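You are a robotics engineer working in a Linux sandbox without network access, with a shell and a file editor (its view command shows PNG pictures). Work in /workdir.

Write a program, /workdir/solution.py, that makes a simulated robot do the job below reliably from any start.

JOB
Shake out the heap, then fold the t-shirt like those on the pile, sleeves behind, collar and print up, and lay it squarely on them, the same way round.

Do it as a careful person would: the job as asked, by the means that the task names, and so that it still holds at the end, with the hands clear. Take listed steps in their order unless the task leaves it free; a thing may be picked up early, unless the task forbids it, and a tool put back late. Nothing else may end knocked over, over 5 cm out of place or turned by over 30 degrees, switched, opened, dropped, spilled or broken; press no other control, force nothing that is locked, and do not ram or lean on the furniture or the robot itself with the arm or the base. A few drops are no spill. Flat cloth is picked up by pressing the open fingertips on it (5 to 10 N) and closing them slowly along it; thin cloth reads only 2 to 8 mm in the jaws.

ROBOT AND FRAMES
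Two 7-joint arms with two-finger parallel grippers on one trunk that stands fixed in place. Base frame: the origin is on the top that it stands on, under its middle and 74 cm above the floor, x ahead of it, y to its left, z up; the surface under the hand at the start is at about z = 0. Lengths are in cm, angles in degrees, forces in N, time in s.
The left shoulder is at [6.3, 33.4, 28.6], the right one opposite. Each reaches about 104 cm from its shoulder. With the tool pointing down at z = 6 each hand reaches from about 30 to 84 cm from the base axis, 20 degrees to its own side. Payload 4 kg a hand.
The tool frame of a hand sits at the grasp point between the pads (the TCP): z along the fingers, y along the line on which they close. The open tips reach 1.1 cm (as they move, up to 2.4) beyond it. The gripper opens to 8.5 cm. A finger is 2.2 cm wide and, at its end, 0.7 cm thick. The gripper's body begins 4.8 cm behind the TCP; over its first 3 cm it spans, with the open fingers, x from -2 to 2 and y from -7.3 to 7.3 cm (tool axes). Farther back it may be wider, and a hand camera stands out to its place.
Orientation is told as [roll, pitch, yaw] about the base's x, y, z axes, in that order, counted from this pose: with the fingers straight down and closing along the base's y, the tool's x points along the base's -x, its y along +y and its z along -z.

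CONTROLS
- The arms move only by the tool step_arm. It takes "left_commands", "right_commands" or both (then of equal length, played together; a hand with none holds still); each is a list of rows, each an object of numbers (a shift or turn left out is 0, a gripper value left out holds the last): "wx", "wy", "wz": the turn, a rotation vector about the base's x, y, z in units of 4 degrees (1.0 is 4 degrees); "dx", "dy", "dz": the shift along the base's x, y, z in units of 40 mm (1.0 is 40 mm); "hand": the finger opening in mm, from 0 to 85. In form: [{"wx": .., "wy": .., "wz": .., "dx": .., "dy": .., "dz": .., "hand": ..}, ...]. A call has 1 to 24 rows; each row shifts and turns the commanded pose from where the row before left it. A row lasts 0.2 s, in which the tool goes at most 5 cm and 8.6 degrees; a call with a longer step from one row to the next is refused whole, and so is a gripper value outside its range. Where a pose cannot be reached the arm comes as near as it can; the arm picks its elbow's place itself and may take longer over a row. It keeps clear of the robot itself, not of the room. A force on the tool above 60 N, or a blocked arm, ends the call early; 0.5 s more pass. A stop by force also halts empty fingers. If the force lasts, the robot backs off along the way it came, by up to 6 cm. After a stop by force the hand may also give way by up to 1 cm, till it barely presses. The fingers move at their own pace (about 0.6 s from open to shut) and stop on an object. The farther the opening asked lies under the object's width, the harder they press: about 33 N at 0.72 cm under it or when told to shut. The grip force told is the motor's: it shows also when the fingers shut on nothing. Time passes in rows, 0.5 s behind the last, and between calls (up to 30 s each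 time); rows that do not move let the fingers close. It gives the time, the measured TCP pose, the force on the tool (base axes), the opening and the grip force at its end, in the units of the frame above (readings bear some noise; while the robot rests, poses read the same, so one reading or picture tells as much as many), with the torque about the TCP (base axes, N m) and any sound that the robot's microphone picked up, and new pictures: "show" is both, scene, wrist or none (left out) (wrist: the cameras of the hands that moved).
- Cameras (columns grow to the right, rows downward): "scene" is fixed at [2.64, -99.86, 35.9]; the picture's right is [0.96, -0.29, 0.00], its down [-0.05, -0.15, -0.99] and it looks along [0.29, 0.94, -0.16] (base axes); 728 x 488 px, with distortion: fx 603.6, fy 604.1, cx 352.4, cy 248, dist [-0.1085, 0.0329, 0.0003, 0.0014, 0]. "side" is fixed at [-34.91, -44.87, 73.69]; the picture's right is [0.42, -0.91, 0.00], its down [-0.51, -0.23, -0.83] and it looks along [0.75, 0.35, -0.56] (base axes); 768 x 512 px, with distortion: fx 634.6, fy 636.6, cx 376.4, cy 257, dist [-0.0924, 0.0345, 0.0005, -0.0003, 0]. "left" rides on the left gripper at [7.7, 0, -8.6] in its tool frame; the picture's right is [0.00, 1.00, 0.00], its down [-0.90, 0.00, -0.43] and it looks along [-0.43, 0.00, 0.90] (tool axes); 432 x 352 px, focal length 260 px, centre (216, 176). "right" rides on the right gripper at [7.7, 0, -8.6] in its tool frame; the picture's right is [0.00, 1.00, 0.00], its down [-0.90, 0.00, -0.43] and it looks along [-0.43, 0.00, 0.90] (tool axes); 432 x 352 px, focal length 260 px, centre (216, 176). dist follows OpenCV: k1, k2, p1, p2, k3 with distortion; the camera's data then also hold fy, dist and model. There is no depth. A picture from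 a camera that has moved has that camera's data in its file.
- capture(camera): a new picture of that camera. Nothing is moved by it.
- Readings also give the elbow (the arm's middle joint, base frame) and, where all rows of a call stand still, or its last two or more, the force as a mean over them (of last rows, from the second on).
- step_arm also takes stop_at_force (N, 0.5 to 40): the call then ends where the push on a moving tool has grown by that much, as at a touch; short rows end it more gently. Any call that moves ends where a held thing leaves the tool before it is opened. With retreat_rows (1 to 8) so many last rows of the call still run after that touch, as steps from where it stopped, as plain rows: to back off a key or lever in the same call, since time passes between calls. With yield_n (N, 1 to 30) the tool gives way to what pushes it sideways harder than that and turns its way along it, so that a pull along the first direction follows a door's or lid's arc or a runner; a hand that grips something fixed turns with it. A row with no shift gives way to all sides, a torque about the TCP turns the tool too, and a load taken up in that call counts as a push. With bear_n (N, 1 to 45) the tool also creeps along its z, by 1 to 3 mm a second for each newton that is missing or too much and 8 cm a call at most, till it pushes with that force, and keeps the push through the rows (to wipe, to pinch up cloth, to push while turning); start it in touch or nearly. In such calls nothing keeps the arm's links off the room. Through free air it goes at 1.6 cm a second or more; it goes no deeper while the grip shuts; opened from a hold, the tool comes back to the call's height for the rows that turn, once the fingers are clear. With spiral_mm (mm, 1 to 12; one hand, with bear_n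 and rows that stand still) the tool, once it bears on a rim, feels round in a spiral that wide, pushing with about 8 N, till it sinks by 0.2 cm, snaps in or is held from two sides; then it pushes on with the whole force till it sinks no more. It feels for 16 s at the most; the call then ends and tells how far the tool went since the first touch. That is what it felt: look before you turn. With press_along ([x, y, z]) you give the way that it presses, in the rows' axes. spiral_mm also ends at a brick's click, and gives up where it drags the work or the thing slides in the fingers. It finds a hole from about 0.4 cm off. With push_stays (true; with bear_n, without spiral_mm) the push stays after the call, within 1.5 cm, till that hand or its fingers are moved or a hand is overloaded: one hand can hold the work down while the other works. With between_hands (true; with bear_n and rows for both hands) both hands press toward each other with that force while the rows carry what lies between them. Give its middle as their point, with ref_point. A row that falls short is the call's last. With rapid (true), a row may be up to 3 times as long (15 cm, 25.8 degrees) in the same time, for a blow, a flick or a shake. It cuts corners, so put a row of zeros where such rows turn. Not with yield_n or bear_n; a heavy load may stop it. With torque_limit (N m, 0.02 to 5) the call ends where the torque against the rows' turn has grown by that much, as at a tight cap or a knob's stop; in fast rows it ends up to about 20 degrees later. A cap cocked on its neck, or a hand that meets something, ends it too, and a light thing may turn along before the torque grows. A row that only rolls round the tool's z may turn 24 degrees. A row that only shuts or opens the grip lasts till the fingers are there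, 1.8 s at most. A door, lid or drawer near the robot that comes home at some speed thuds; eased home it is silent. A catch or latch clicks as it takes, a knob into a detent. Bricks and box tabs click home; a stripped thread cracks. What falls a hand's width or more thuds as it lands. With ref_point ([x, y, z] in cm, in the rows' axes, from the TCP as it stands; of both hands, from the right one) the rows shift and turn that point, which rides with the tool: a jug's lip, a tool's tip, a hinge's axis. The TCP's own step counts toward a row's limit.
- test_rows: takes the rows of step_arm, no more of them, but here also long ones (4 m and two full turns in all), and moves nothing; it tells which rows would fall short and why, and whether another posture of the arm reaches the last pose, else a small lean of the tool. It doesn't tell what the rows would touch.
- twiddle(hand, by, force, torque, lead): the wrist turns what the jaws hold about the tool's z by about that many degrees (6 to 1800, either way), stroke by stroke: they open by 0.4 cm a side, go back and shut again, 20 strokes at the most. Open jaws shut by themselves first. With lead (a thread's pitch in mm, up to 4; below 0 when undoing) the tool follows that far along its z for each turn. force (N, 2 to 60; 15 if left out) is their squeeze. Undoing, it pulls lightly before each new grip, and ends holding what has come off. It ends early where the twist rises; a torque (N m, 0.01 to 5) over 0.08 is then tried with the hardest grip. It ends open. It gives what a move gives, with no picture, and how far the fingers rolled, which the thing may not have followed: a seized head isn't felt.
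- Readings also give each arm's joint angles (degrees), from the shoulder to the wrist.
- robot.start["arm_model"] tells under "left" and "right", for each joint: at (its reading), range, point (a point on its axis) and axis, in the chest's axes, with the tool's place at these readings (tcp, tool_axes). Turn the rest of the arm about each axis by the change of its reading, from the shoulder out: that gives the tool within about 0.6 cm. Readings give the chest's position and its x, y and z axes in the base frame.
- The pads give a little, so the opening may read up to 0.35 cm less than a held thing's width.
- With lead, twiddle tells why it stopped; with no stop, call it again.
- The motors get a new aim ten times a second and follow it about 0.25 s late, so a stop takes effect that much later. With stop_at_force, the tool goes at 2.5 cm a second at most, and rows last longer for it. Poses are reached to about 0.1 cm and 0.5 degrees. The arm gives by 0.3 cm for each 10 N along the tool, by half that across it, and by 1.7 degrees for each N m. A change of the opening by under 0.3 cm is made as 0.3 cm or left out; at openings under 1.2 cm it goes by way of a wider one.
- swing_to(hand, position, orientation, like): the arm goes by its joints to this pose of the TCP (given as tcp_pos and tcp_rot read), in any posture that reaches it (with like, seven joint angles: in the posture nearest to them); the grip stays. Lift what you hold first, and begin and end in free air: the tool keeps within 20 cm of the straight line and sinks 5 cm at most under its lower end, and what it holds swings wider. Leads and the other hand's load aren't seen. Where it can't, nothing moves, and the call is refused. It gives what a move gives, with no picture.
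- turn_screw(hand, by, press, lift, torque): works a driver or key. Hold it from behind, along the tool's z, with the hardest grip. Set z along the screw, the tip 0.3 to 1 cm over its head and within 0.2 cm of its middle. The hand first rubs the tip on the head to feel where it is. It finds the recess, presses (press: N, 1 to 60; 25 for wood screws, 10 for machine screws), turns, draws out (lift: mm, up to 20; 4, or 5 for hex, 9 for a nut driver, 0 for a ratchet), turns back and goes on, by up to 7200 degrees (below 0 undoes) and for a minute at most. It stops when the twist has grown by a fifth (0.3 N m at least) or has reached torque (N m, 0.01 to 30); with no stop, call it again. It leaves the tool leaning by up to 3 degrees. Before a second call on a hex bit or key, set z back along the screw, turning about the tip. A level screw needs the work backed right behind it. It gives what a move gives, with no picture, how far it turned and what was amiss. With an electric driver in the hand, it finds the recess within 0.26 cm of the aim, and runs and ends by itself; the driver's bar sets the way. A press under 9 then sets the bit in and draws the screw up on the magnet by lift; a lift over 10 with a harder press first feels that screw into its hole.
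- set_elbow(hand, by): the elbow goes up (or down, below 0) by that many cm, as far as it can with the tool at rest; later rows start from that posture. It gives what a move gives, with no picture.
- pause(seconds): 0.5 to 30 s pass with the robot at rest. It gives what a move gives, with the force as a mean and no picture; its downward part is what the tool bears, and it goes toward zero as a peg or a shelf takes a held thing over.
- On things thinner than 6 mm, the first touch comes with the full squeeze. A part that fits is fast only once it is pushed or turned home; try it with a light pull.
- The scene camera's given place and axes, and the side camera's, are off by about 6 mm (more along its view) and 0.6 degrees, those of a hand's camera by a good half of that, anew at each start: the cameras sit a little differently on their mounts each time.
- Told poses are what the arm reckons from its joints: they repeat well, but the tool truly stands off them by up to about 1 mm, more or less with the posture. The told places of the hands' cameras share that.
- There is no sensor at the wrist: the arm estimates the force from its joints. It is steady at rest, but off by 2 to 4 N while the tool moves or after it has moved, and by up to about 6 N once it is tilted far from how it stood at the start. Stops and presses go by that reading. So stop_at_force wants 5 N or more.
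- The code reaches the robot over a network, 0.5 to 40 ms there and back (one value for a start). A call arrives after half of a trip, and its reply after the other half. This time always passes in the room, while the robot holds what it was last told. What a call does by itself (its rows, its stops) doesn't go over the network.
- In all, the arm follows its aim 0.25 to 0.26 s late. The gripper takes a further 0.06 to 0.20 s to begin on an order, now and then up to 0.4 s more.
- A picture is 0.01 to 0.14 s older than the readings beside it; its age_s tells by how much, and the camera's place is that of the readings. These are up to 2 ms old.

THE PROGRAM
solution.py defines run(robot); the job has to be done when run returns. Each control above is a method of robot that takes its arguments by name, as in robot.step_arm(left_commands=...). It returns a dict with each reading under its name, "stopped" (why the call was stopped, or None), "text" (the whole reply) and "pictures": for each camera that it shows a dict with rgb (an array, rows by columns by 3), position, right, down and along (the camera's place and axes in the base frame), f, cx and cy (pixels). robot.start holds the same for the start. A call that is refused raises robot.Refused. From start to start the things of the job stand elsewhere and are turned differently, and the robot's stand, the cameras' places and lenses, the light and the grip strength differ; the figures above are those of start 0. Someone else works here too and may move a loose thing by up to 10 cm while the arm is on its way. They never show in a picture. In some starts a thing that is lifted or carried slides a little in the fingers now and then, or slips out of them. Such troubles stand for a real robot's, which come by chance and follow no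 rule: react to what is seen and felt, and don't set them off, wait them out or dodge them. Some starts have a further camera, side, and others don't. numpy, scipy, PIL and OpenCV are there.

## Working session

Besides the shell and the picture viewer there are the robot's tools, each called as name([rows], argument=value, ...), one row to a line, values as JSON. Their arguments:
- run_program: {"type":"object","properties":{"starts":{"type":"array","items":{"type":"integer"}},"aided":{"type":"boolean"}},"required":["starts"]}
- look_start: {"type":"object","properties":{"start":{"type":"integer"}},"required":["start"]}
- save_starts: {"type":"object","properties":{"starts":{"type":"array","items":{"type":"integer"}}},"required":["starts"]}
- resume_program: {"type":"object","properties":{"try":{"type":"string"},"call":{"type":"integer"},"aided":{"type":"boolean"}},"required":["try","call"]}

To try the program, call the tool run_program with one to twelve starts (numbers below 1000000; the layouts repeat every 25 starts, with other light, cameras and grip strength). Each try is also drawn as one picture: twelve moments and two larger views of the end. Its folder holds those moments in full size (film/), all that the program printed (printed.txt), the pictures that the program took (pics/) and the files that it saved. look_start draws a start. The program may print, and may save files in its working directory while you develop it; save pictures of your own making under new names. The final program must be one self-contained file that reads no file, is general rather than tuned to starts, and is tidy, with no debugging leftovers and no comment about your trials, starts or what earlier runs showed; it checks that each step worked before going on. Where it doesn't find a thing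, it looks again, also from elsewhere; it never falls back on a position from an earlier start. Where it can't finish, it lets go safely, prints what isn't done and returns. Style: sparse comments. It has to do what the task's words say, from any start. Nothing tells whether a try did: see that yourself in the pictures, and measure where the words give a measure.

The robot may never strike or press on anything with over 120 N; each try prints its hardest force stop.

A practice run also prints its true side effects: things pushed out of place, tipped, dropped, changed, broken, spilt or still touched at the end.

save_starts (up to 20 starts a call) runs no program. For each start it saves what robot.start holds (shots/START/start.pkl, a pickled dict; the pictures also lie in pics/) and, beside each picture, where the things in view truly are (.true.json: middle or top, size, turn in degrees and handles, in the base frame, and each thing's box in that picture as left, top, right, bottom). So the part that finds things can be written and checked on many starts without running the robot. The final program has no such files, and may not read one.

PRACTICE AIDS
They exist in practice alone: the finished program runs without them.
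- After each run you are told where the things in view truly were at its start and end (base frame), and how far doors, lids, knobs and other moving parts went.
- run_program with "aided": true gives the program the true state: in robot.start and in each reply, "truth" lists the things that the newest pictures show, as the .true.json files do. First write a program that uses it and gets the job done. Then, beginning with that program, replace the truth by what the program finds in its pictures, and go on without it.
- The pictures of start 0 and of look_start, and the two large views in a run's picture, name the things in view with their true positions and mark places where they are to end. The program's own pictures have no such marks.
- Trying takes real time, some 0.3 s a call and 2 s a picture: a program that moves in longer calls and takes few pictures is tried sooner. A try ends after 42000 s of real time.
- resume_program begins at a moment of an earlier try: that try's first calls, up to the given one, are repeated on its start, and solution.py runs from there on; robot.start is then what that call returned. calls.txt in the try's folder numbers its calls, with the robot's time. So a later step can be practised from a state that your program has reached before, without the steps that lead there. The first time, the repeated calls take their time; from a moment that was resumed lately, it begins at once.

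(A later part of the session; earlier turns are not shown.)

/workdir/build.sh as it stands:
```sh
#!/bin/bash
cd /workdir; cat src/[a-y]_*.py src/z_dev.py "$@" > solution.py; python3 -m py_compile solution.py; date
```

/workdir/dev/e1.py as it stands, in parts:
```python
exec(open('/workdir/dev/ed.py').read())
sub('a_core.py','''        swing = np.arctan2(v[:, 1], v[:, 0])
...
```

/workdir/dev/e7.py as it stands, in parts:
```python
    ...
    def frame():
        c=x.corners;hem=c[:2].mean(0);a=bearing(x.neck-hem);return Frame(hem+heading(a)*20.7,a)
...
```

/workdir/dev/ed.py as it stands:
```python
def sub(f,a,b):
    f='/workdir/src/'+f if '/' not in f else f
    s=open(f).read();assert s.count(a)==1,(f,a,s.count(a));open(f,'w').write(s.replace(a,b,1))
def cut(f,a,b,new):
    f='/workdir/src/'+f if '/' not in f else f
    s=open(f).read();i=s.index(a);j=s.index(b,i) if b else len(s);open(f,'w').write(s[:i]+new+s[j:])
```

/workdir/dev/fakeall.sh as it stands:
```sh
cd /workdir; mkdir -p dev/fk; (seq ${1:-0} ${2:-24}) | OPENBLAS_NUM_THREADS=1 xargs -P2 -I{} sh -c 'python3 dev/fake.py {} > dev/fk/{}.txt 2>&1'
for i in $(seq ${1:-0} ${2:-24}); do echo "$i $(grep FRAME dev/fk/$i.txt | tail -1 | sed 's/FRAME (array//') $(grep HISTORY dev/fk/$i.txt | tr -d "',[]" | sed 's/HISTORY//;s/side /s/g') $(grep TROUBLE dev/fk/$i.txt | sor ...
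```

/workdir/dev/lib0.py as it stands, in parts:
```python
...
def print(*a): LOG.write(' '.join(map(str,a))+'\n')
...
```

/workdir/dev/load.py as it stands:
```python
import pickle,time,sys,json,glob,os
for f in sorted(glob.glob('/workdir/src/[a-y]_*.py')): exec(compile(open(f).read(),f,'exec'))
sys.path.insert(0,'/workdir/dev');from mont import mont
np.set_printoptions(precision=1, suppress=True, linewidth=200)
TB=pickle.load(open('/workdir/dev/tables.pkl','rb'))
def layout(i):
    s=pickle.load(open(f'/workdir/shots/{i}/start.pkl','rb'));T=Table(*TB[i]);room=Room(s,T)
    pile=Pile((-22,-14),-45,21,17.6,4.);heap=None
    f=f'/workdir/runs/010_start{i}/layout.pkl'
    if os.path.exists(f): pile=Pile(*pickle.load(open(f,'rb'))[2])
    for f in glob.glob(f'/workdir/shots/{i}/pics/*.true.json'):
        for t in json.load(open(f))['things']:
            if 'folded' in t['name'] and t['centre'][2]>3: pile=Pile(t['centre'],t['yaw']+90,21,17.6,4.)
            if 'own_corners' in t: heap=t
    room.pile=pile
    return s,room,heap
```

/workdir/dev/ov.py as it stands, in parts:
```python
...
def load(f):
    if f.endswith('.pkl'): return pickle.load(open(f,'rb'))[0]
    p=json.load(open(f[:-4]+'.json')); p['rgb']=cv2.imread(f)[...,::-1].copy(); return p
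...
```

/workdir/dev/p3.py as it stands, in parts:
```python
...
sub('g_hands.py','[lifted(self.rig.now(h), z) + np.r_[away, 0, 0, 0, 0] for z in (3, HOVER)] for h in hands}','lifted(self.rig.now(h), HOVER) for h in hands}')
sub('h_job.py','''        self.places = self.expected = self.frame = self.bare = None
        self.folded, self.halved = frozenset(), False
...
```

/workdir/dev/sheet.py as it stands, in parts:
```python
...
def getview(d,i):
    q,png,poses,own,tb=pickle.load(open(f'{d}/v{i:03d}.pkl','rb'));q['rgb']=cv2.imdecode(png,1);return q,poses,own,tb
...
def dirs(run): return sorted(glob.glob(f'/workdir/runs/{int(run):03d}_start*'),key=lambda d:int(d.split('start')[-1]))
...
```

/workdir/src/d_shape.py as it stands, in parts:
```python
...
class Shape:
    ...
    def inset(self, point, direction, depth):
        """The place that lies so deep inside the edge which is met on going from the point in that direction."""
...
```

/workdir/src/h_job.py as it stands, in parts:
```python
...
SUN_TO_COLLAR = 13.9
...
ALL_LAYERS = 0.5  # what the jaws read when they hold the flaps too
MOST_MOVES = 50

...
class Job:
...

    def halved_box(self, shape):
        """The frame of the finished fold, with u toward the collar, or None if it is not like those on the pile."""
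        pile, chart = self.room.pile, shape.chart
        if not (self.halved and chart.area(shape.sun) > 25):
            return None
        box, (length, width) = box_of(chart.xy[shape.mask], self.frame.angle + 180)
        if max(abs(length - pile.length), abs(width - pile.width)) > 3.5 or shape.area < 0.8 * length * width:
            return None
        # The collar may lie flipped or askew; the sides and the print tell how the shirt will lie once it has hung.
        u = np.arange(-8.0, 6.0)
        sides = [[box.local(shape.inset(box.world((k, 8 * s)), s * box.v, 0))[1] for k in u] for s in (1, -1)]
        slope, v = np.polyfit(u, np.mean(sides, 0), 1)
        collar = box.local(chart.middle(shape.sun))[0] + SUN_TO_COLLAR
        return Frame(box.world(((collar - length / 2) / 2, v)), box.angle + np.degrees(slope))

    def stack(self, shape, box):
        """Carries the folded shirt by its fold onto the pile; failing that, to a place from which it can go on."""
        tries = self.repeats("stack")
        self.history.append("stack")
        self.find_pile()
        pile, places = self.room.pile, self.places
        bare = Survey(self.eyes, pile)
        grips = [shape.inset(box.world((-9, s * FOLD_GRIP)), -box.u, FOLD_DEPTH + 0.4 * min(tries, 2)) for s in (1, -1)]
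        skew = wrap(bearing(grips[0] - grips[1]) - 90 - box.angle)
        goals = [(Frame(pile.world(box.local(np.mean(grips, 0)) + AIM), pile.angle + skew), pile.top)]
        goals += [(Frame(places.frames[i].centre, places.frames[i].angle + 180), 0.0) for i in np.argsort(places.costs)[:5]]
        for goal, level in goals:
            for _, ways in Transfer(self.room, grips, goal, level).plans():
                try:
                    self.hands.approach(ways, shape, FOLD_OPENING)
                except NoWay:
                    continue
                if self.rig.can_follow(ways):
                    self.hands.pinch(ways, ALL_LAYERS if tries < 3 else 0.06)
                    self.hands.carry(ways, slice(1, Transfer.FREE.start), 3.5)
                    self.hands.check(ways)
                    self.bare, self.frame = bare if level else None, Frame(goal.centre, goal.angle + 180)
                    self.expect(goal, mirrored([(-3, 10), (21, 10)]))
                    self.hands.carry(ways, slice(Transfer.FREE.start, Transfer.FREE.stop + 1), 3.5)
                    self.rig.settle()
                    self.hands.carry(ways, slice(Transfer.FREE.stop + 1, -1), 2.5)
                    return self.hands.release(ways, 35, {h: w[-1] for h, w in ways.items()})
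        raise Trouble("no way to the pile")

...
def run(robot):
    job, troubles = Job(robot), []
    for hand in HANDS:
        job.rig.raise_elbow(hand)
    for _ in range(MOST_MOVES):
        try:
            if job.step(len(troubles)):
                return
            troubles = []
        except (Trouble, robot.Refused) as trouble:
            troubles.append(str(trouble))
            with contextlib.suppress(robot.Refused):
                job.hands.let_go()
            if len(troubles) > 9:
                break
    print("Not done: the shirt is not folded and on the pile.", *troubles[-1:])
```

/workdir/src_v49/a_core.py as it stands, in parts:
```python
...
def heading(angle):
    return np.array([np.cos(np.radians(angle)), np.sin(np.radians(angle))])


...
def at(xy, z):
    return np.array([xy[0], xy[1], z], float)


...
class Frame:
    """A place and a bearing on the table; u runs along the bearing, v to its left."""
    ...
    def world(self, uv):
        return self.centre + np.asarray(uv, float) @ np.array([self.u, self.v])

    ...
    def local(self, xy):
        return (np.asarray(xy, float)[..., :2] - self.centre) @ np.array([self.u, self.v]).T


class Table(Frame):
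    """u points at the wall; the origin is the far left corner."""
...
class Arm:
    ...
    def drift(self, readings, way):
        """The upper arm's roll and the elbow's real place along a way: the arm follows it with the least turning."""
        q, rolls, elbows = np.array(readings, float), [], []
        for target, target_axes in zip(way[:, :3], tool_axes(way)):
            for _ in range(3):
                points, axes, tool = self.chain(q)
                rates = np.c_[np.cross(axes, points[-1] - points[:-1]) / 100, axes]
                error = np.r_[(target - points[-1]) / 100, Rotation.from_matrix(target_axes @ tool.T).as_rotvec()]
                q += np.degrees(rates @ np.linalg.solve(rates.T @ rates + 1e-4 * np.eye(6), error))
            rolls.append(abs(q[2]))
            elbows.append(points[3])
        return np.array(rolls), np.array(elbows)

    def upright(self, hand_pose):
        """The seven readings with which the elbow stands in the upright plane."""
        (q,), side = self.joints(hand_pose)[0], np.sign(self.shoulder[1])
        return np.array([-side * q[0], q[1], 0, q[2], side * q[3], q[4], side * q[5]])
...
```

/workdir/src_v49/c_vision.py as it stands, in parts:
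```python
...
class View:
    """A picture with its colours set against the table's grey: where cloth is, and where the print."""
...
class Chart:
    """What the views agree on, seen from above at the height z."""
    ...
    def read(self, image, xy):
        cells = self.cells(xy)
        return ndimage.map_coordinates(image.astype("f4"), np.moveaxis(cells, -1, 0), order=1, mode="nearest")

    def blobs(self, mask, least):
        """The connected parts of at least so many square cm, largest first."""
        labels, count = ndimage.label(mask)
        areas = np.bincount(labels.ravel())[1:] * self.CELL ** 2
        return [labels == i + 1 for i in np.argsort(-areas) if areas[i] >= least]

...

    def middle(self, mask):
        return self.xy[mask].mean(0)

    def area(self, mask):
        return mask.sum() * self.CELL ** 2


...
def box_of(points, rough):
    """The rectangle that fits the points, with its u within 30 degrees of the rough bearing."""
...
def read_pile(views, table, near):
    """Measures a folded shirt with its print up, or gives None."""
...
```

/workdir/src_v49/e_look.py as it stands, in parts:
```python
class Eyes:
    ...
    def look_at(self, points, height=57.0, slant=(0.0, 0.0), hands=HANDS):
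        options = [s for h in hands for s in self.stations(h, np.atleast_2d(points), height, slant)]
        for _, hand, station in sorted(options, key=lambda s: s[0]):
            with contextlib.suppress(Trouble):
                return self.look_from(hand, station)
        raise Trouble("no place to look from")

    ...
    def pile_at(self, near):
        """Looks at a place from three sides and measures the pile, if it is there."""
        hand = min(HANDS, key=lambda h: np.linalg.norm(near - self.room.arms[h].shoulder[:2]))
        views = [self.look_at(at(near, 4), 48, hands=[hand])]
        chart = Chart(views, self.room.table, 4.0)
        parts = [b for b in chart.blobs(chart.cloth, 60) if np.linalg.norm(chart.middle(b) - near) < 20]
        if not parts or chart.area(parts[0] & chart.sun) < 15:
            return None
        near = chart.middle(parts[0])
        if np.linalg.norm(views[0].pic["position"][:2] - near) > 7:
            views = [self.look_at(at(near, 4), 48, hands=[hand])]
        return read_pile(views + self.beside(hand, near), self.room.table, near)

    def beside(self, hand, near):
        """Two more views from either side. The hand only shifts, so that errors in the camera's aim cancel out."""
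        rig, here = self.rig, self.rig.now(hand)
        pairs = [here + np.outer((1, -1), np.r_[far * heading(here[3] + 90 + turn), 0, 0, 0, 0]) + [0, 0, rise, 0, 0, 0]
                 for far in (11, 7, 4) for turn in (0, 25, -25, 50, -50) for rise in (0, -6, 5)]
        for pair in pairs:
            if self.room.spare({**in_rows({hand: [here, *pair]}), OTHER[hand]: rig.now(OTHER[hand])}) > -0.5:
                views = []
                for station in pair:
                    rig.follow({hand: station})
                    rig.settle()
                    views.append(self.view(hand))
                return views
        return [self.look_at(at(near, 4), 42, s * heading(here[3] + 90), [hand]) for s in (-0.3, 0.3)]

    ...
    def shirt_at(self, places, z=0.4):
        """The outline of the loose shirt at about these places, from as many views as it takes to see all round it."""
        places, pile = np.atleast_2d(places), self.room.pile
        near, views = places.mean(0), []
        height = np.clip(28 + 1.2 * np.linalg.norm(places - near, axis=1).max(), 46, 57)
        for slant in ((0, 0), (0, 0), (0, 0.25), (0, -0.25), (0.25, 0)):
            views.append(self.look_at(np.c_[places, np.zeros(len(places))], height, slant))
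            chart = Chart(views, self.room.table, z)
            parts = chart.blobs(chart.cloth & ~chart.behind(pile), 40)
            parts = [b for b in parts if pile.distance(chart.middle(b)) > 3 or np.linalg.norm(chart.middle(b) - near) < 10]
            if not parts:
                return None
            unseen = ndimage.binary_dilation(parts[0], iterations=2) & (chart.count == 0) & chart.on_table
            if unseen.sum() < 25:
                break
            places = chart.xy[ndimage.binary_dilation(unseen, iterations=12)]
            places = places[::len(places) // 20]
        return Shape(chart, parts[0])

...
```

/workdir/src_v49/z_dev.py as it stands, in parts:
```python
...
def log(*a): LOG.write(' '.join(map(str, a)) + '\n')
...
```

View /workdir/dev/a.png

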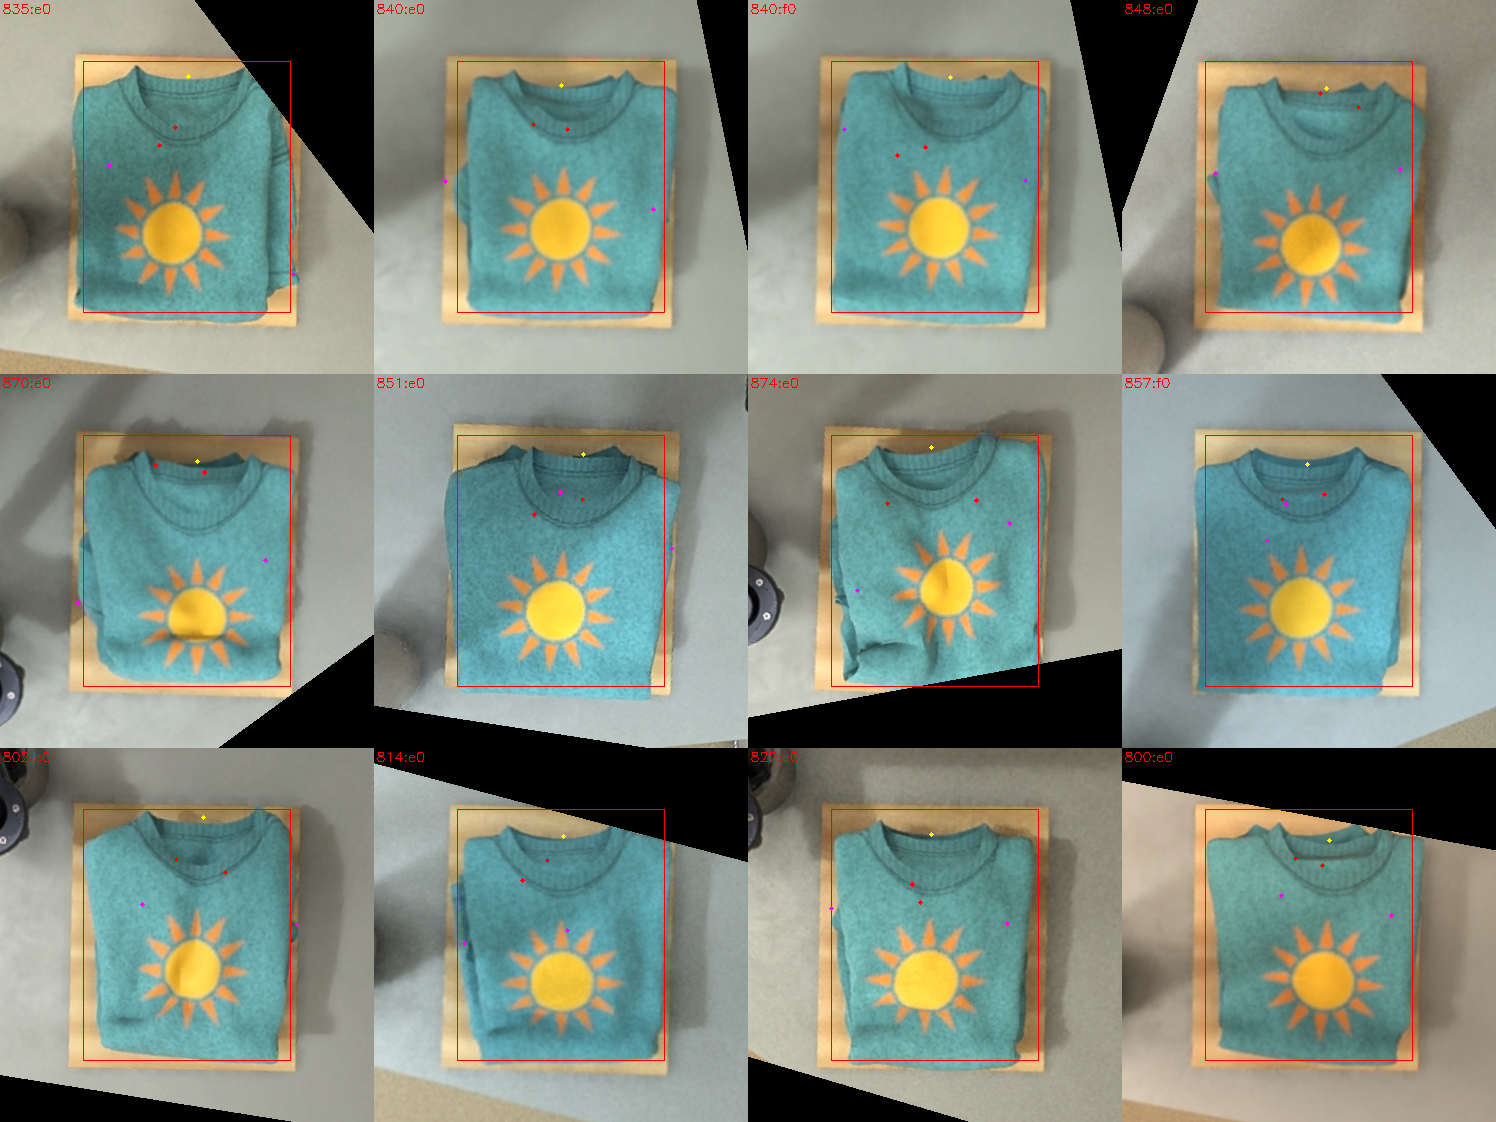

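```bash
cd /workdir && cat > dev/t47.py <<'E'
import pickle,numpy as np
np.set_printoptions(precision=1,suppress=True,linewidth=200)
O=pickle.load(open('dev/t46.pkl','rb'))
for c in O:
    u,v=c['o'].T;c['reach']=np.abs(v-c['sun'][1])[u<5].max()
for c in sorted(O,key=lambda c:-c['reach'])[:26]: print(c['id'],'reach %.1f'%c['reach'],c['size'],'sun',c['sun'],'end cuff',None if c['end'] is None else np.abs(c['end'][:,1]).max().round(1),c['survey'])
print('low fill',[(c['id'],c['size'][2],round(c['reach'],1)) for c in O if c['size'][2]<93 and c['reach']<10.7])
E
python3 dev/t47.py
```

```text
045 835:5 reach 12.5 [22.  20.7 93.4] sun [-3.2  1.9] end cuff 10.4 [0.2 1.  0.3 1.  0.4 1.1 3.4]
048 870:5 reach 12.3 [22.4 20.5 87.9] sun [-3.  -0.8] end cuff None None
048 870:7 reach 12.3 [21.7 20.4 89. ] sun [-3.5 -0.9] end cuff 10.1 [-0.   0.9 -0.2  0.5 -0.6 -1.1  3.4]
048 870:6 reach 12.1 [22.1 20.3 88.7] sun [-3.2 -0.7] end cuff None None
048 851:20 reach 11.4 [22.2 19.8 92.6] sun [-2.9  0.6] end cuff 10.0 [-0.   1.7  1.3  1.4 -0.5  0.7  2.5]
048 852:9 reach 10.9 [22.3 17.1 87.5] sun [-3.1  1.8] end cuff 7.1 [ 0.9  1.4 -0.  -0.   1.   2.3  4.1]
049 878:12 reach 10.9 [20.2 19.7 95.3] sun [-3.4  0.7] end cuff 8.2 [ 0.2  1.   0.3  0.3 -0.2  0.8  2.2]
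045 840:14 reach 10.9 [22.2 19.9 87.6] sun [-3.  -0.8] end cuff 8.8 [ 0.3  0.   0.7  1.   0.9 -0.5  3.6]
045 840:5 reach 10.7 [21.7 19.  90.5] sun [-3.3 -0.5] end cuff 10.1 [ 0.   0.6  0.4  1.4  0.8 -0.1  3.1]
045 848:5 reach 10.6 [20.2 19.  91.4] sun [-3.5 -0.1] end cuff 9.1 [-0.   0.1  0.   1.2 -0.  -0.   3.2]
044 810:12 reach 10.5 [22.8 18.3 95.7] sun [-3.   1.4] end cuff 6.0 [0.1 0.  0.6 0.5 0.  0.7 4. ]
044 800:6 reach 10.5 [21.9 18.9 94.1] sun [-3.  -0.9] end cuff 7.1 [-0.   0.1  0.2  1.5  0.3 -1.5  3.3]
048 874:11 reach 10.4 [22.1 18.4 91. ] sun [-2.7 -1.2] end cuff 7.4 [ 1.2  0.7  0.7  0.9  2.  -1.2  2.8]
045 833:7 reach 10.4 [23.6 18.3 93.4] sun [-2.4  0.6] end cuff 6.1 [0.3 1.1 0.6 0.1 0.9 0.4 3.7]
044 813:6 reach 10.1 [22.7 17.7 95.9] sun [-2.3 -1.1] end cuff 5.8 [ 0.5  0.3  1.2  1.5  1.3 -0.4  3.3]
045 845:10 reach 10.0 [22.7 16.4 89.2] sun [-2.6  1.4] end cuff 6.8 [1.9 1.  0.7 0.  1.6 1.1 3.6]
048 869:20 reach 10.0 [23.7 19.  90.6] sun [-2.2  0.5] end cuff 6.3 [ 0.7  0.   1.2  1.6  1.4 -0.2  3.5]
045 836:5 reach 9.9 [22.5 17.8 94.2] sun [-2.8 -0.3] end cuff 6.4 [ 0.6  0.   0.3  0.3  1.1 -0.6  3.7]
049 887:6 reach 9.9 [22.1 18.  95.4] sun [-3.   0.6] end cuff None None
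048 860:5 reach 9.9 [22.8 18.7 97.5] sun [-2.8  0.1] end cuff None None
044 812:7 reach 9.7 [22.2 17.2 96.1] sun [-2.8  0.7] end cuff None None
044 812:8 reach 9.7 [22.  17.3 96.2] sun [-2.9  0.7] end cuff 7.2 [ 0.5  0.4 -0.1 -0.1  1.5  0.4  4.6]
044 810:10 reach 9.7 [23.5 16.8 96.8] sun [-2.7  1.1] end cuff None None
044 820:7 reach 9.6 [21.9 17.2 94.3] sun [-3.1  0.3] end cuff 7.2 [-0.1 -0.1  0.4  0.1 -0.3 -0.5  3.3]
044 810:11 reach 9.6 [22.8 16.8 96.8] sun [-2.9  1.1] end cuff None None
048 857:5 reach 9.5 [21.8 17.7 96. ] sun [-3.3 -0.2] end cuff 7.5 [ 0.  -0.   0.4  0.5 -0.1 -0.3  3.7]
low fill [('045 845:10', np.float64(89.2), np.float64(10.0)), ('045 848:5', np.float64(91.4), np.float64(10.6)), ('048 869:20', np.float64(90.6), np.float64(10.0)), ('048 874:11', np.float64(91.0), np.float64(10.4)), ('049 883:13', np.float64(85.2), np.float64(9.1))]
```

```bash
cd /workdir && python3 - <<'E'
exec(open('dev/ed.py').read())
cut('h_job.py','    def halved_box(self, shape):','    def stack(self','''    def halved_box(self, shape):
        """The frame of the finished fold, with u toward the collar, or None if it is lopsided or a sleeve sticks out."""
        pile, chart = self.room.pile, shape.chart
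        if not (self.halved and chart.area(shape.sun) > 25):
            return None
        box, (length, width) = box_of(chart.xy[shape.mask], self.frame.angle + 180)
        sun, leeway = chart.middle(shape.sun), min(self.history.count("half") - 1, 3)
        if max(abs(length - pile.length), abs(width - pile.width)) > 3.5 or shape.area < (0.915 - 0.025 * leeway) * length * width:
            return None
        # The collar may lie flipped or askew; the sides and the print tell how the shirt will lie once it has hung.
        u = np.arange(-8.0, 6.0)
        sides = [[box.local(shape.inset(box.world((k, 8 * s)), s * box.v, 0))[1] for k in u] for s in (1, -1)]
        slope, v = np.polyfit(u, np.mean(sides, 0), 1)
        if np.abs(sides - box.local(sun)[1]).max() > pile.width / 2 + 1.8 + 0.4 * leeway:
            return None
        collar = box.local(sun)[0] + SUN_TO_COLLAR
        return Frame(box.world(((collar - length / 2) / 2, v)), box.angle + np.degrees(slope))

''')
sub('h_job.py','MOST_MOVES = 50','MOST_MOVES = 70')
E
grep -h "^PILE" runs/04[4589]_*/log.txt | python3 -c "
import sys,re,numpy as np
R=np.array([[float(x) for x in re.findall(r'-?\d+\.?\d*',l)] for l in sys.stdin]);print(len(R));print(np.percentile(R[:,3:],[0,5,50,95,100],axis=0))"; sed -n '1,/^class Chart/p;/^class Pile/,$p' src/c_vision.py
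```

```text
110
[[19.8  18.    2.4 ]
 [21.8  18.1   3.69]
 [22.2  18.4   4.6 ]
 [22.5  18.6   5.3 ]
 [22.9  19.3   5.8 ]]


# ---------------------------------------------------------------- pictures

def rays(pic, points):
    d = np.asarray(points, float) - pic["position"]
    depth = d @ pic["along"]
    near = np.maximum(depth, 1e-3)
    return d @ pic["right"] / near, d @ pic["down"] / near, depth


def project(pic, points):
    x, y, depth = rays(pic, points)
    r2 = x * x + y * y
    hidden = (depth < 1) | (r2 > 1.5)
    if "dist" in pic:
        k1, k2, p1, p2, k3 = pic["dist"]
        gain = 1 + k1 * r2 + k2 * r2 ** 2 + k3 * r2 ** 3
        x, y = (x * gain + 2 * p1 * x * y + p2 * (r2 + 2 * x * x),
                y * gain + p1 * (r2 + 2 * y * y) + 2 * p2 * x * y)
    u, v = pic["cx"] + pic["f"] * x, pic["cy"] + pic.get("fy", pic["f"]) * y
    return np.where(hidden, -9, u).astype("f4"), np.where(hidden, -9, v).astype("f4")


def sample(pic, image, points):
    """The image's values at a grid of points; NaN where they are out of view."""
    u, v = project(pic, points)
    return cv2.remap(image, u, v, cv2.INTER_LINEAR, borderMode=cv2.BORDER_CONSTANT, borderValue=[np.nan] * 4)


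def logs(rgb, blur=0.7):
    return np.log(cv2.GaussianBlur(rgb.astype("f4"), (0, 0), blur) + 6)


def tealness(lg):
    return np.minimum(lg[..., 1], lg[..., 2] + 0.12) - lg[..., 0] - 1.5 * np.maximum(lg[..., 2] - lg[..., 1] - 0.15, 0)


def yellowness(lg):
    return (lg[..., 0] + lg[..., 1]) / 2 - lg[..., 2]


def behind_fingers(x, y):
    return ((y > 0.1 + np.clip(np.abs(x) - 0.5, 0, 0.2)) & (np.abs(x) > 0.29)) | (y > 0.52)


def blocked(pic, room, poses, own=None):
    """Where the robot itself is in the picture."""
    height, width = pic["rgb"].shape[:2]
    mask = np.zeros((height, width), "u1")
    rods = Room.FIXED + list(room.bases.values())
    balls = [(c, r) for a, b, r in rods for c in np.linspace(a, b, int(np.linalg.norm(np.subtract(a, b)) / r) + 2)]
    for hand, p in poses.items():
        body = list(zip(room.arms[hand].body(p)[0][0], Arm.RADII + 1.0))
        balls += body[:3] if hand == own else body
    for centre, radius in balls:
        depth = rays(pic, centre)[2]
        u, v = project(pic, centre)
        if depth > radius and u != -9:
            reach = np.linalg.norm(centre - pic["position"])
            cv2.circle(mask, (int(u), int(v)), int(pic["f"] * radius * reach / depth ** 2), 1, -1)
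    if own:
        y, x = (np.mgrid[:height, :width] - np.array([pic["cy"], pic["cx"]])[:, None, None]) / pic["f"]
        bright = pic["rgb"].max(-1)
        dark = ndimage.binary_opening(bright < 0.62 * np.median(bright), iterations=2, border_value=1)
        mask |= ndimage.binary_dilation(dark & behind_fingers(x * 1.1, y + 0.06), iterations=7)
    return mask > 0


def find_table(pics):
    """Fits the table's outline: it is grey, and the wall and the floor around it are warmer in colour."""
    images = []
    for pic in pics:
        lg = logs(pic["rgb"], 0.9)
        lg[(tealness(lg) > 0.15) | (lg.max(-1) < np.log(40))] = np.nan
        images.append(lg[..., 0] - lg[..., 2] + 0.25 * lg[..., 1])
        images.append(lg[..., 0] - lg[..., 2])

    def steps(angle, wall, side, lengthwise, far):
        frame = Frame((0, 0), angle)
        grid = np.stack(np.meshgrid(wall, side, indexing="ij"), -1)
        points = np.dstack([frame.world(grid), np.zeros(grid.shape[:2])])
        total = 0
        for pic, image in zip(pics, images[(0 if far else 1)::2]):
            seen = sample(pic, image, points)
            seen = seen if lengthwise else seen.T
            total = total + np.nan_to_num(np.clip(seen[2:] - seen[:-2], -0.15, 0.15))
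        return np.pad(total, ((1, 1), (0, 0)))

    grid = np.arange(-130.0, 130.5)
    depth, length = (int(s) for s in TABLE_SIZE)
    best = (-np.inf,)
    for angle in np.arange(-75, 76, 1.5):
        ends = np.cumsum(ndimage.maximum_filter1d(steps(angle, grid, grid, True, False), 1, 0), 1)
        sides = np.cumsum(steps(angle, grid, grid, False, False), 1)
        u, v = np.meshgrid(np.arange(150, 130 + depth), np.arange(135, 125 + length), indexing="ij")
        edges = [ends[u, v] - ends[u, v - length], ends[u - depth, v - length] - ends[u - depth, v],
                 sides[v, u] - sides[v, u - depth], sides[v - length, u - depth] - sides[v - length, u]]
        score = sum(ndimage.uniform_filter(np.sign(e) * np.abs(e) ** 0.8, 3) for e in edges)
        i = np.unravel_index(score.argmax(), score.shape)
        best = max(best, (score[i], angle, grid[u[i]], grid[v[i]]))
    _, rough, wall, side = best
    offsets = wall + np.arange(-6, 6, 0.4)
    fits = []
    for angle in rough + np.arange(-2.5, 2.6, 0.5):
        score = steps(angle, offsets, side - np.arange(2, length - 2), True, True).sum(1)
        fits.append((score.max(), angle, offsets[score.argmax()]))
    _, angle, wall = max(fits)
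    return Table(Frame((0, 0), angle).world([wall, side]), angle)


class View:
    """A picture with its colours set against the table's grey: where cloth is, and where the print."""

    def __init__(self, pic, room, poses, own=None):
        self.pic = pic
        hidden = blocked(pic, room, poses, own)
        lg = logs(pic["rgb"], 0.5)
        grid = np.stack(np.meshgrid(*(-np.arange(3, s - 2, 1.5) for s in TABLE_SIZE)), -1)
        grey = sample(pic, np.where((hidden | (tealness(lg) > 0.15))[..., None], np.nan, lg),
                      np.dstack([room.table.world(grid), np.zeros(grid.shape[:2])])).reshape(-1, 3)
        grey = grey[np.isfinite(grey[:, 0])]
        if len(grey) > 40:
            lg = lg - np.median(grey - grey.mean(1, keepdims=True), axis=0).astype("f4")
        teal = tealness(lg)
        level = np.median(teal[teal > 0.3]) if (teal > 0.3).sum() > 50 else 0.6
        teal = np.clip(teal / np.clip(0.75 * level, 0.35, 0.6), 0, 1)
        lit = lg.max(-1) > np.log(26)
        warm = (lg[..., 0] - lg[..., 2] > 0.35) & (lg[..., 0] > np.log(45))
        sun = self.print_in(lg, warm, teal > 0.5)
        whole = ndimage.binary_closing((teal > 0.5) | sun, iterations=4)
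        holes, count = ndimage.label(ndimage.binary_fill_holes(whole) & ~whole)
        printed = ndimage.mean(warm | ndimage.binary_dilation(sun, iterations=20), holes, np.arange(count + 1))
        holes = (holes > 0) & (printed > 0.2)[holes]  # in a bright picture the print's rays are washed out
        rim = (whole | holes) & ndimage.binary_dilation(sun | holes, iterations=7)
        self.layers = np.dstack([np.maximum(teal * lit, rim), sun | holes, lg[..., 1]]).astype("f4")
        self.layers[hidden & (self.layers[..., 0] < 0.7)] = np.nan

    @staticmethod
    def print_in(lg, warm, teal):
        """The warm patches that lie in teal; strong yellow may also lie at its edge."""
        labels, count = ndimage.label(warm)
        index = np.arange(count + 1)
        ring = np.where(ndimage.maximum_filter(labels, 7) > 0, 0, ndimage.maximum_filter(labels, 11))
        cloth, other = (np.bincount(ring.ravel(), mask.ravel(), count + 1) for mask in (teal, ~teal))
        share = cloth / (cloth + other + 1)
        yellow = ndimage.mean((yellowness(lg) > 0.9) & (lg[..., 0] - lg[..., 1] < 0.35), labels, index)
        within = (index > 0) & (share > 0.62)
        beside = np.isin(index, labels[ndimage.binary_dilation(within[labels], iterations=6)])
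        enclosed = beside & (other < 0.3 * cloth + 10)
        return ((index > 0) & (within | enclosed | ((yellow > 0.25) & (beside | (share > 0.2)))))[labels]


class Chart:
class Pile(Frame):
    """The top shirt of the pile; u points at its collar."""

    def __init__(self, centre, angle, length, width, top):
        super().__init__(centre, angle)
        self.length, self.width, self.top = length, width, top

    def distance(self, xy):
        """How far points are outside the pile and its board."""
        out = np.abs(self.local(xy)) - [self.length / 2 + 3, self.width / 2 + 3]
        return np.linalg.norm(np.maximum(out, 0), axis=-1) + np.minimum(out.max(-1), 0)


def box_of(points, rough):
    """The rectangle that fits the points, with its u within 30 degrees of the rough bearing."""
    fits = []
    for angle in rough + np.arange(-30, 30, 0.5):
        uv = Frame((0, 0), angle).local(points)
        low, high = np.percentile(uv, [1.5, 98.5], axis=0)
        fits.append((np.prod(high - low), angle))
    frame = Frame((0, 0), min(fits)[1])
    low, high = np.percentile(frame.local(points), [0.3, 99.7], axis=0)
    return Frame(frame.world((low + high) / 2), frame.angle), high - low


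def locate_sun(views, table, near):
    """Where the middle of the print is, from two or more views, or None."""
    lines = []
    for view in views:
        chart = Chart([view], table, 4.0)
        suns = chart.blobs(ndimage.binary_opening(chart.sun & chart.cloth, iterations=5), 8)
        suns = [m for m in map(chart.middle, suns) if np.linalg.norm(m - near) < 16]
        if suns:
            lines.append((np.array(view.pic["position"]), unit(at(suns[0], 4.0) - view.pic["position"])))
    if len(lines) < 2:
        return None
    flat = [np.eye(3) - np.outer(d, d) for _, d in lines]
    return np.linalg.lstsq(sum(flat), sum(f @ p for f, (p, _) in zip(flat, lines)), rcond=None)[0]


def read_pile(views, table, near):
    """Measures a folded shirt with its print up, or gives None."""
    sun = locate_sun(views, table, near)
    if sun is None:
        return None
    chart = Chart(views, table, sun[2] - 0.4)
    tops = [b for b in chart.blobs(ndimage.binary_fill_holes(chart.cloth), 200) if chart.read(b, sun[None])[0] > 0.5]
    if not tops:
        return None
    top = ndimage.binary_opening(tops[0], iterations=4)
    box, (length, width) = box_of(chart.xy[top], bearing(chart.middle(top) - sun[:2]))
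    if not (15 < width < 26 and 18 < length < 30 and chart.area(top) > 0.8 * length * width):
        return None
    # The box misses the rounded sides and the points of the collar.
    return Pile(box.world([0.45, 0]), box.angle, length + 1.1, width + 0.8, sun[2] + 0.5)
```

```bash
cd /workdir && grep "^PILE" runs/04[134589]_*/log.txt | python3 -c "
import sys,re,numpy as np
for l in sys.stdin:
    r=[float(x) for x in re.findall(r'-?\d+\.?\d*',l.split(':')[1])]
    if r[3]<21.7 or r[4]>18.8 or not 3.7<r[5]<5.5: print(l.strip())"
```

```text
runs/041_start628/log.txt:PILE [-22.3 -16.5] [-67.8  23.   18.9   3.6]
runs/041_start636/log.txt:PILE [ 14.4 -54.6] [16.3 22.4 18.5  3.7]
runs/043_start702/log.txt:PILE [-23.1 -12.6] [-19.1  23.1  19.4   1.6]
runs/043_start712/log.txt:PILE [44.2  1. ] [-67.1  21.7  16.5   3.1]
runs/043_start712/log.txt:PILE [43.6  3.3] [-67.1  22.2  17.4   3.4]
runs/043_start714/log.txt:PILE [ 12.5 -56. ] [14.1 22.2 18.4  5.5]
runs/043_start714/log.txt:PILE [ 12.5 -56. ] [14.  22.2 18.4  5.5]
runs/043_start719/log.txt:PILE [-20.5 -18.4] [-63.7  22.7  18.5   3.4]
runs/045_start848/log.txt:PILE [ 19.  -56.3] [-6.1 20.9 18.8  4.6]
runs/048_start855/log.txt:PILE [ 18.2 -57. ] [13.1 22.4 18.6  3.5]
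runs/048_start855/log.txt:PILE [ 17.1 -56.7] [13.  22.4 18.5  3.5]
runs/048_start869/log.txt:PILE [-21.1 -18.6] [-65.2  22.8  18.8   3.6]
runs/048_start870/log.txt:PILE [-19.6 -16.7] [-67.   22.9  18.7   2.4]
runs/048_start870/log.txt:PILE [-19.7 -16.7] [-66.3  22.4  18.5   3.4]
runs/048_start870/log.txt:PILE [-19.7 -16.7] [-66.   22.3  18.5   3.5]
runs/049_start875/log.txt:PILE [ 15.4 -56.5] [11.4 22.3 18.4  5.5]
runs/049_start886/log.txt:PILE [ 16.1 -54.1] [11.6 19.8 19.3  4.2]
runs/049_start892/log.txt:PILE [ 41.8 -55.3] [21.2 21.7 18.   5.8]
```

```bash
cd /workdir && cat dev/sheet.py | head -30; grep -n "capture\|^PILE" runs/049_start886/log.txt | head -12; cat > dev/t48.py <<'E'
exec(open('/workdir/dev/sheet.py').read().split("if __name__")[0])
ims=[]
for d,n in(('049_start886',11),('045_start848',23),('048_start870',20)):
    d='/workdir/runs/'+d;k=open(d+'/log.txt').read().split('\nPILE')[0].count(' capture ');room=layout(n)[1];V=[]
    for i in range(k-3,k):
        pic,poses,own,tb=getview(d,i);room.table=Table(*tb);V.append(View(pic,room,poses,own));im=pic['rgb'][...,::-1].copy();im[np.isnan(V[-1].layers[...,0])]//=2;ims.append(im)
    c=room.pile.centre;ch=Chart(V,room.table,4);P=c+np.stack(np.meshgrid(-np.arange(-17.6,17.6,.1),-np.arange(-21.6,21.6,.1),indexing='ij'),-1)
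    ims.append((np.dstack([ch.read(ch.cloth,P),ch.read(ch.count/3,P),ch.read(ch.sun,P)])*255).astype('u1')[:352,:432])
cv2.imwrite('dev/a.png',np.vstack([np.hstack(ims[i:i+4]) for i in(0,4,8)]))
E
python3 dev/t48.py
```

```text
# sheet.py RUN tags(comma) [half-size cm] [px per cm] [cols] [starts]: top views at the looks
exec(open('/workdir/dev/load.py').read())
def getview(d,i):
    q,png,poses,own,tb=pickle.load(open(f'{d}/v{i:03d}.pkl','rb'));q['rgb']=cv2.imdecode(png,1);return q,poses,own,tb
def top(pic,c,r,s,z=0.4,ang=0):
    g=np.arange(r,-r,-1/s);P=Frame(c,ang).world(np.stack(np.meshgrid(g,g,indexing='ij'),-1))
    return np.nan_to_num(sample(pic,pic['rgb'].astype('f4'),np.dstack([P,np.full(P.shape[:2],z)])))[...,::-1].astype('u1').copy()
def dirs(run): return sorted(glob.glob(f'/workdir/runs/{int(run):03d}_start*'),key=lambda d:int(d.split('start')[-1]))
if __name__=='__main__':
    a=sys.argv;r=float(a[3]) if len(a)>3 else 30;s=float(a[4]) if len(a)>4 else 4;ims=[]
    for d in dirs(a[1]):
        if len(a)>6 and d.split('start')[-1] not in a[6].split(','): continue
        for tag in a[2].split(','):
            f=f'{d}/look_{tag}.pkl'
            if not os.path.exists(f): continue
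            i,t,c=pickle.load(open(f,'rb'));im=top(getview(d,i)[0],c,r,s)
            im=np.clip(im*(200/max(np.percentile(im,97),1)),0,255).astype('u1')
            for k,p in enumerate(t.get('own_corners',[])+[t.get('neck',[0,0,0])]): cv2.circle(im,(int((r-p[1]+c[1])*s),int((r-p[0]+c[0])*s)),2,[(0,0,255),(255,0,255),(0,255,255)][k//2],-1)
            cv2.putText(im,d.split('start')[-1]+':'+tag,(2,14),0,.5,(0,0,255),1);ims.append(im)
    mont(ims,'/workdir/dev/a.png',int(a[5]) if len(a)>5 else 6,ims[0].shape[1])
3:#2 capture scene search>view>picture 
4:#3 capture right search>view>picture 
5:#4 capture left search>view>picture 
6:#5 capture side search>view>picture 
13:#12 capture right look_from>view>picture 
16:#15 capture right beside>view>picture 
19:#18 capture right beside>view>picture 
20:PILE [ 16.1 -54.1] [11.6 19.8 19.3  4.2]
21:#19 capture scene search>view>picture 
22:#20 capture right search>view>picture 
23:#21 capture left search>view>picture 
24:#22 capture side search>view>picture 
```

View /workdir/dev/a.png

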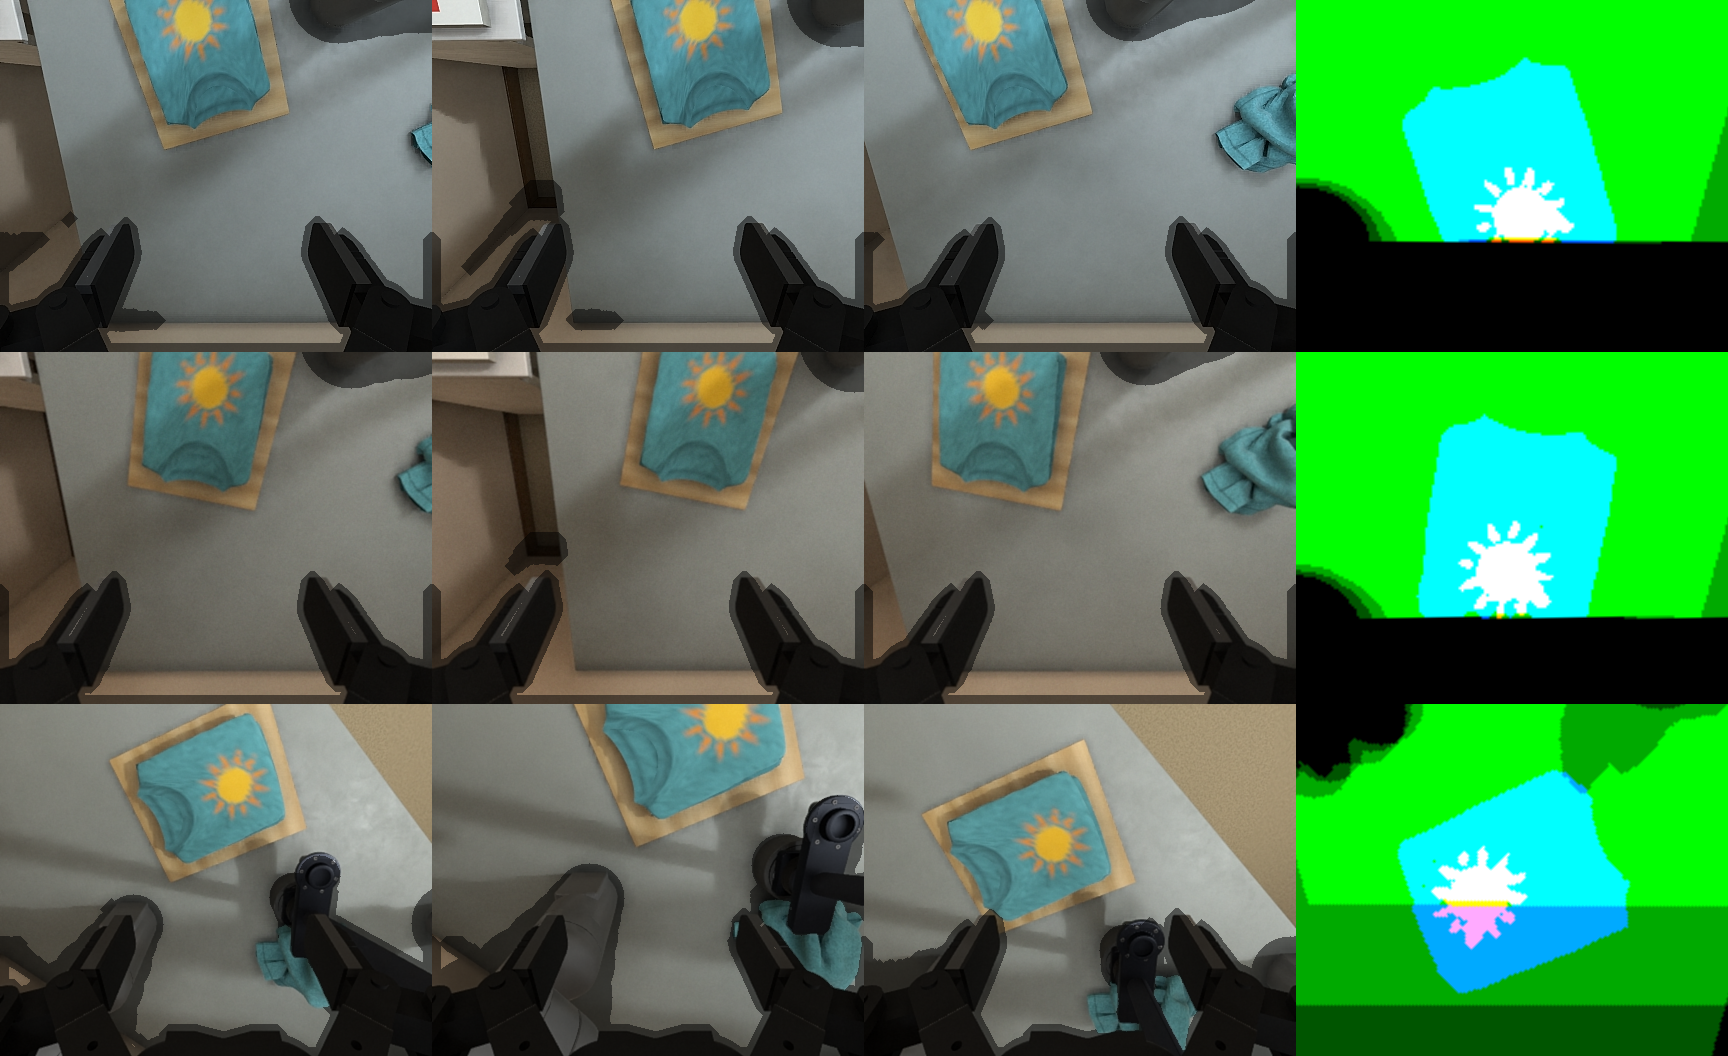

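```bash
cd /workdir && python3 - <<'E'
exec(open('dev/ed.py').read())
cut('e_look.py','        views = [self.look_at(at(near, 4), 48, hands=[hand])]\n        chart','    def beside(self','''        for _ in range(3):
            view = self.look_at([at(near + 16 * heading(a), 4) for a in range(0, 360, 45)], 48, hands=[hand])
            chart = Chart([view], self.room.table, 4.0)
            parts = [b for b in chart.blobs(chart.cloth, 60) if np.linalg.norm(chart.middle(b) - near) < 20]
            if not parts or chart.area(parts[0] & chart.sun) < 15:
                return None
            aimed, near = near, chart.middle(parts[0])
            if np.linalg.norm(near - aimed) < 3.5:
                break
        return read_pile([view] + self.beside(hand, near), self.room.table, near)

''')
sub('c_vision.py','''    def middle(self, mask):''','''    def unseen_rim(self, mask):
        """The cells next to a part that none of the views shows."""
        return ndimage.binary_dilation(mask, iterations=2) & (self.count == 0) & self.on_table

    def middle(self, mask):''')
sub('e_look.py','unseen = ndimage.binary_dilation(parts[0], iterations=2) & (chart.count == 0) & chart.on_table','unseen = chart.unseen_rim(parts[0])')
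sub('c_vision.py','suns = [m for m in map(chart.middle, suns) if np.linalg.norm(m - near) < 16]','suns = [chart.middle(s) for s in suns if np.linalg.norm(chart.middle(s) - near) < 16 and not chart.unseen_rim(s).any()]')
sub('c_vision.py','''    if not tops:
        return None
    top =''','''    if not tops or chart.area(chart.unseen_rim(tops[0])) > 4:
        return None
    top =''')
E
cat > dev/t49.py <<'E'
# re-reads the piles of earlier runs
exec(open('/workdir/dev/sheet.py').read().split("if __name__")[0])
for d in sum([dirs(r) for r in sys.argv[1:]],[]):
    room=layout(int(d.split('start')[-1])%25)[1];parts=open(d+'/log.txt').read().split('\nPILE');k=0
    for j,p in enumerate(parts[:-1][:2]):
        k+=p.count(' capture ');V=[]
        for i in range(k-3,k):
            pic,poses,own,tb=getview(d,i);room.table=Table(*tb);V.append(View(pic,room,poses,own))
        old=parts[j+1].split('\n')[0];c=np.array(old[2:old.index(']')].split(),float);q=read_pile(V,room.table,c)
        o=np.array(old[old.rindex('[')+1:-1].split(),float)
        if q is None or np.abs(o[1:]-[q.length,q.width,q.top]).max()>.15: print(d[-12:],j,old,q and np.array([q.length,q.width,q.top]))
E
export OPENBLAS_NUM_THREADS=1; (python3 dev/t49.py 45 49 & python3 dev/t49.py 48 44; wait)
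```

```text
045_start848 0  [ 19.  -56.3] [-6.1 20.9 18.8  4.6] None
049_start886 0  [ 16.1 -54.1] [11.6 19.8 19.3  4.2] None
```

```bash
cd /workdir && python3 - <<'E'
exec(open('dev/ed.py').read())
sub('h_job.py','except (Trouble, robot.Refused) as trouble:','except (Trouble, robot.Refused, ValueError) as trouble:')
E
echo "MOST_MOVES = 36" > dev/m36.py; ./build.sh dev/m36.py; bash dev/fakeall.sh 0 24
```

```text
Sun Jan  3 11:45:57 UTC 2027
Still running in the background as job /tmp/bash_jobs.1000/1b396d5f946c (pid 3581).
```

```bash
cat /tmp/bash_jobs.1000/1b396d5f946c/stdout | cut -c1-220
```

```text
0 ([37., -9.]), 240.0, 146)  tips hem s1 s-1 half stack  0 139s
1 ([34., -6.]), 165.0, 480)  tips hem s1 s-1 half stack  1 62s
2 ([37., 15.]), 105.0, 288)  draw tips hem s1 s-1 half stack  2 92s
3 ([37.,  9.]), 120.0, 520)  draw tips hem s1 s-1 half stack  3 131s
4 ([34., -3.]), 255.0, 256)  tips hem s1 s-1 half stack  4 95s
5 ([37., -9.]), 240.0, 139)  draw tips hem s1 s-1 half stack  5 141s
6 ([37., -9.]), 240.0, 148)  tips hem s1 s-1 half stack  6 133s
7 ([31., -3.]), 270.0, 262)  tips hem s1 s-1 half stack  7 83s
8 ([37., 12.]), 120.0, 173)  draw tips hem s1 s-1 half stack  8 115s
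9 ([37., 12.]), 120.0, 191)  draw tips hem s1 s-1 half stack  9 126s
10 ([28.,  0.]), 285.0, 481)  tips hem s1 s-1 half stack  10 69s
11 ([37., -9.]), 240.0, 189)  tips hem s1 s-1 half stack  11 144s
12 ([37., 12.]), 120.0, 179)  draw tips hem s1 s-1 half stack  12 126s
13 ([28.,  0.]), 270.0, 322)  tips hem s1 s-1 half stack  13 84s
14 ([37., -9.]), 240.0, 169)  tips hem s1 s-1 half stack  14 146s
15 ([34., -9.]), 255.0, 293)  tips hem s1 s-1 half stack  15 67s
16 ([31.,  0.]), 285.0, 268)  tips hem s1 s-1 half stack  16 88s
17 ([ 37., -15.]), 255.0, 245)  tips hem s1 s-1 half stack  17 75s
18 ([40., 12.]), 120.0, 159)  tips hem s1 s-1 half stack  18 132s
19 ([34.,  9.]), 120.0, 164)  draw tips hem s1 s-1 half stack  19 113s
20 ([37.,  9.]), 120.0, 157)  tips hem s1 s-1 half stack  20 134s
21 ([40., 12.]), 120.0, 163)  tips hem s1 s-1 half stack  21 122s
22 ([34.,  9.]), 120.0, 174)  draw tips hem s1 s-1 half stack  22 128s
23 ([37., -9.]), 240.0, 146)  tips hem s1 s-1 half stack  23 129s
24 ([37.,  9.]), 120.0, 147)  tips hem s1 s-1 half stack  24 138s
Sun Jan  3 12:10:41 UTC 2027
```

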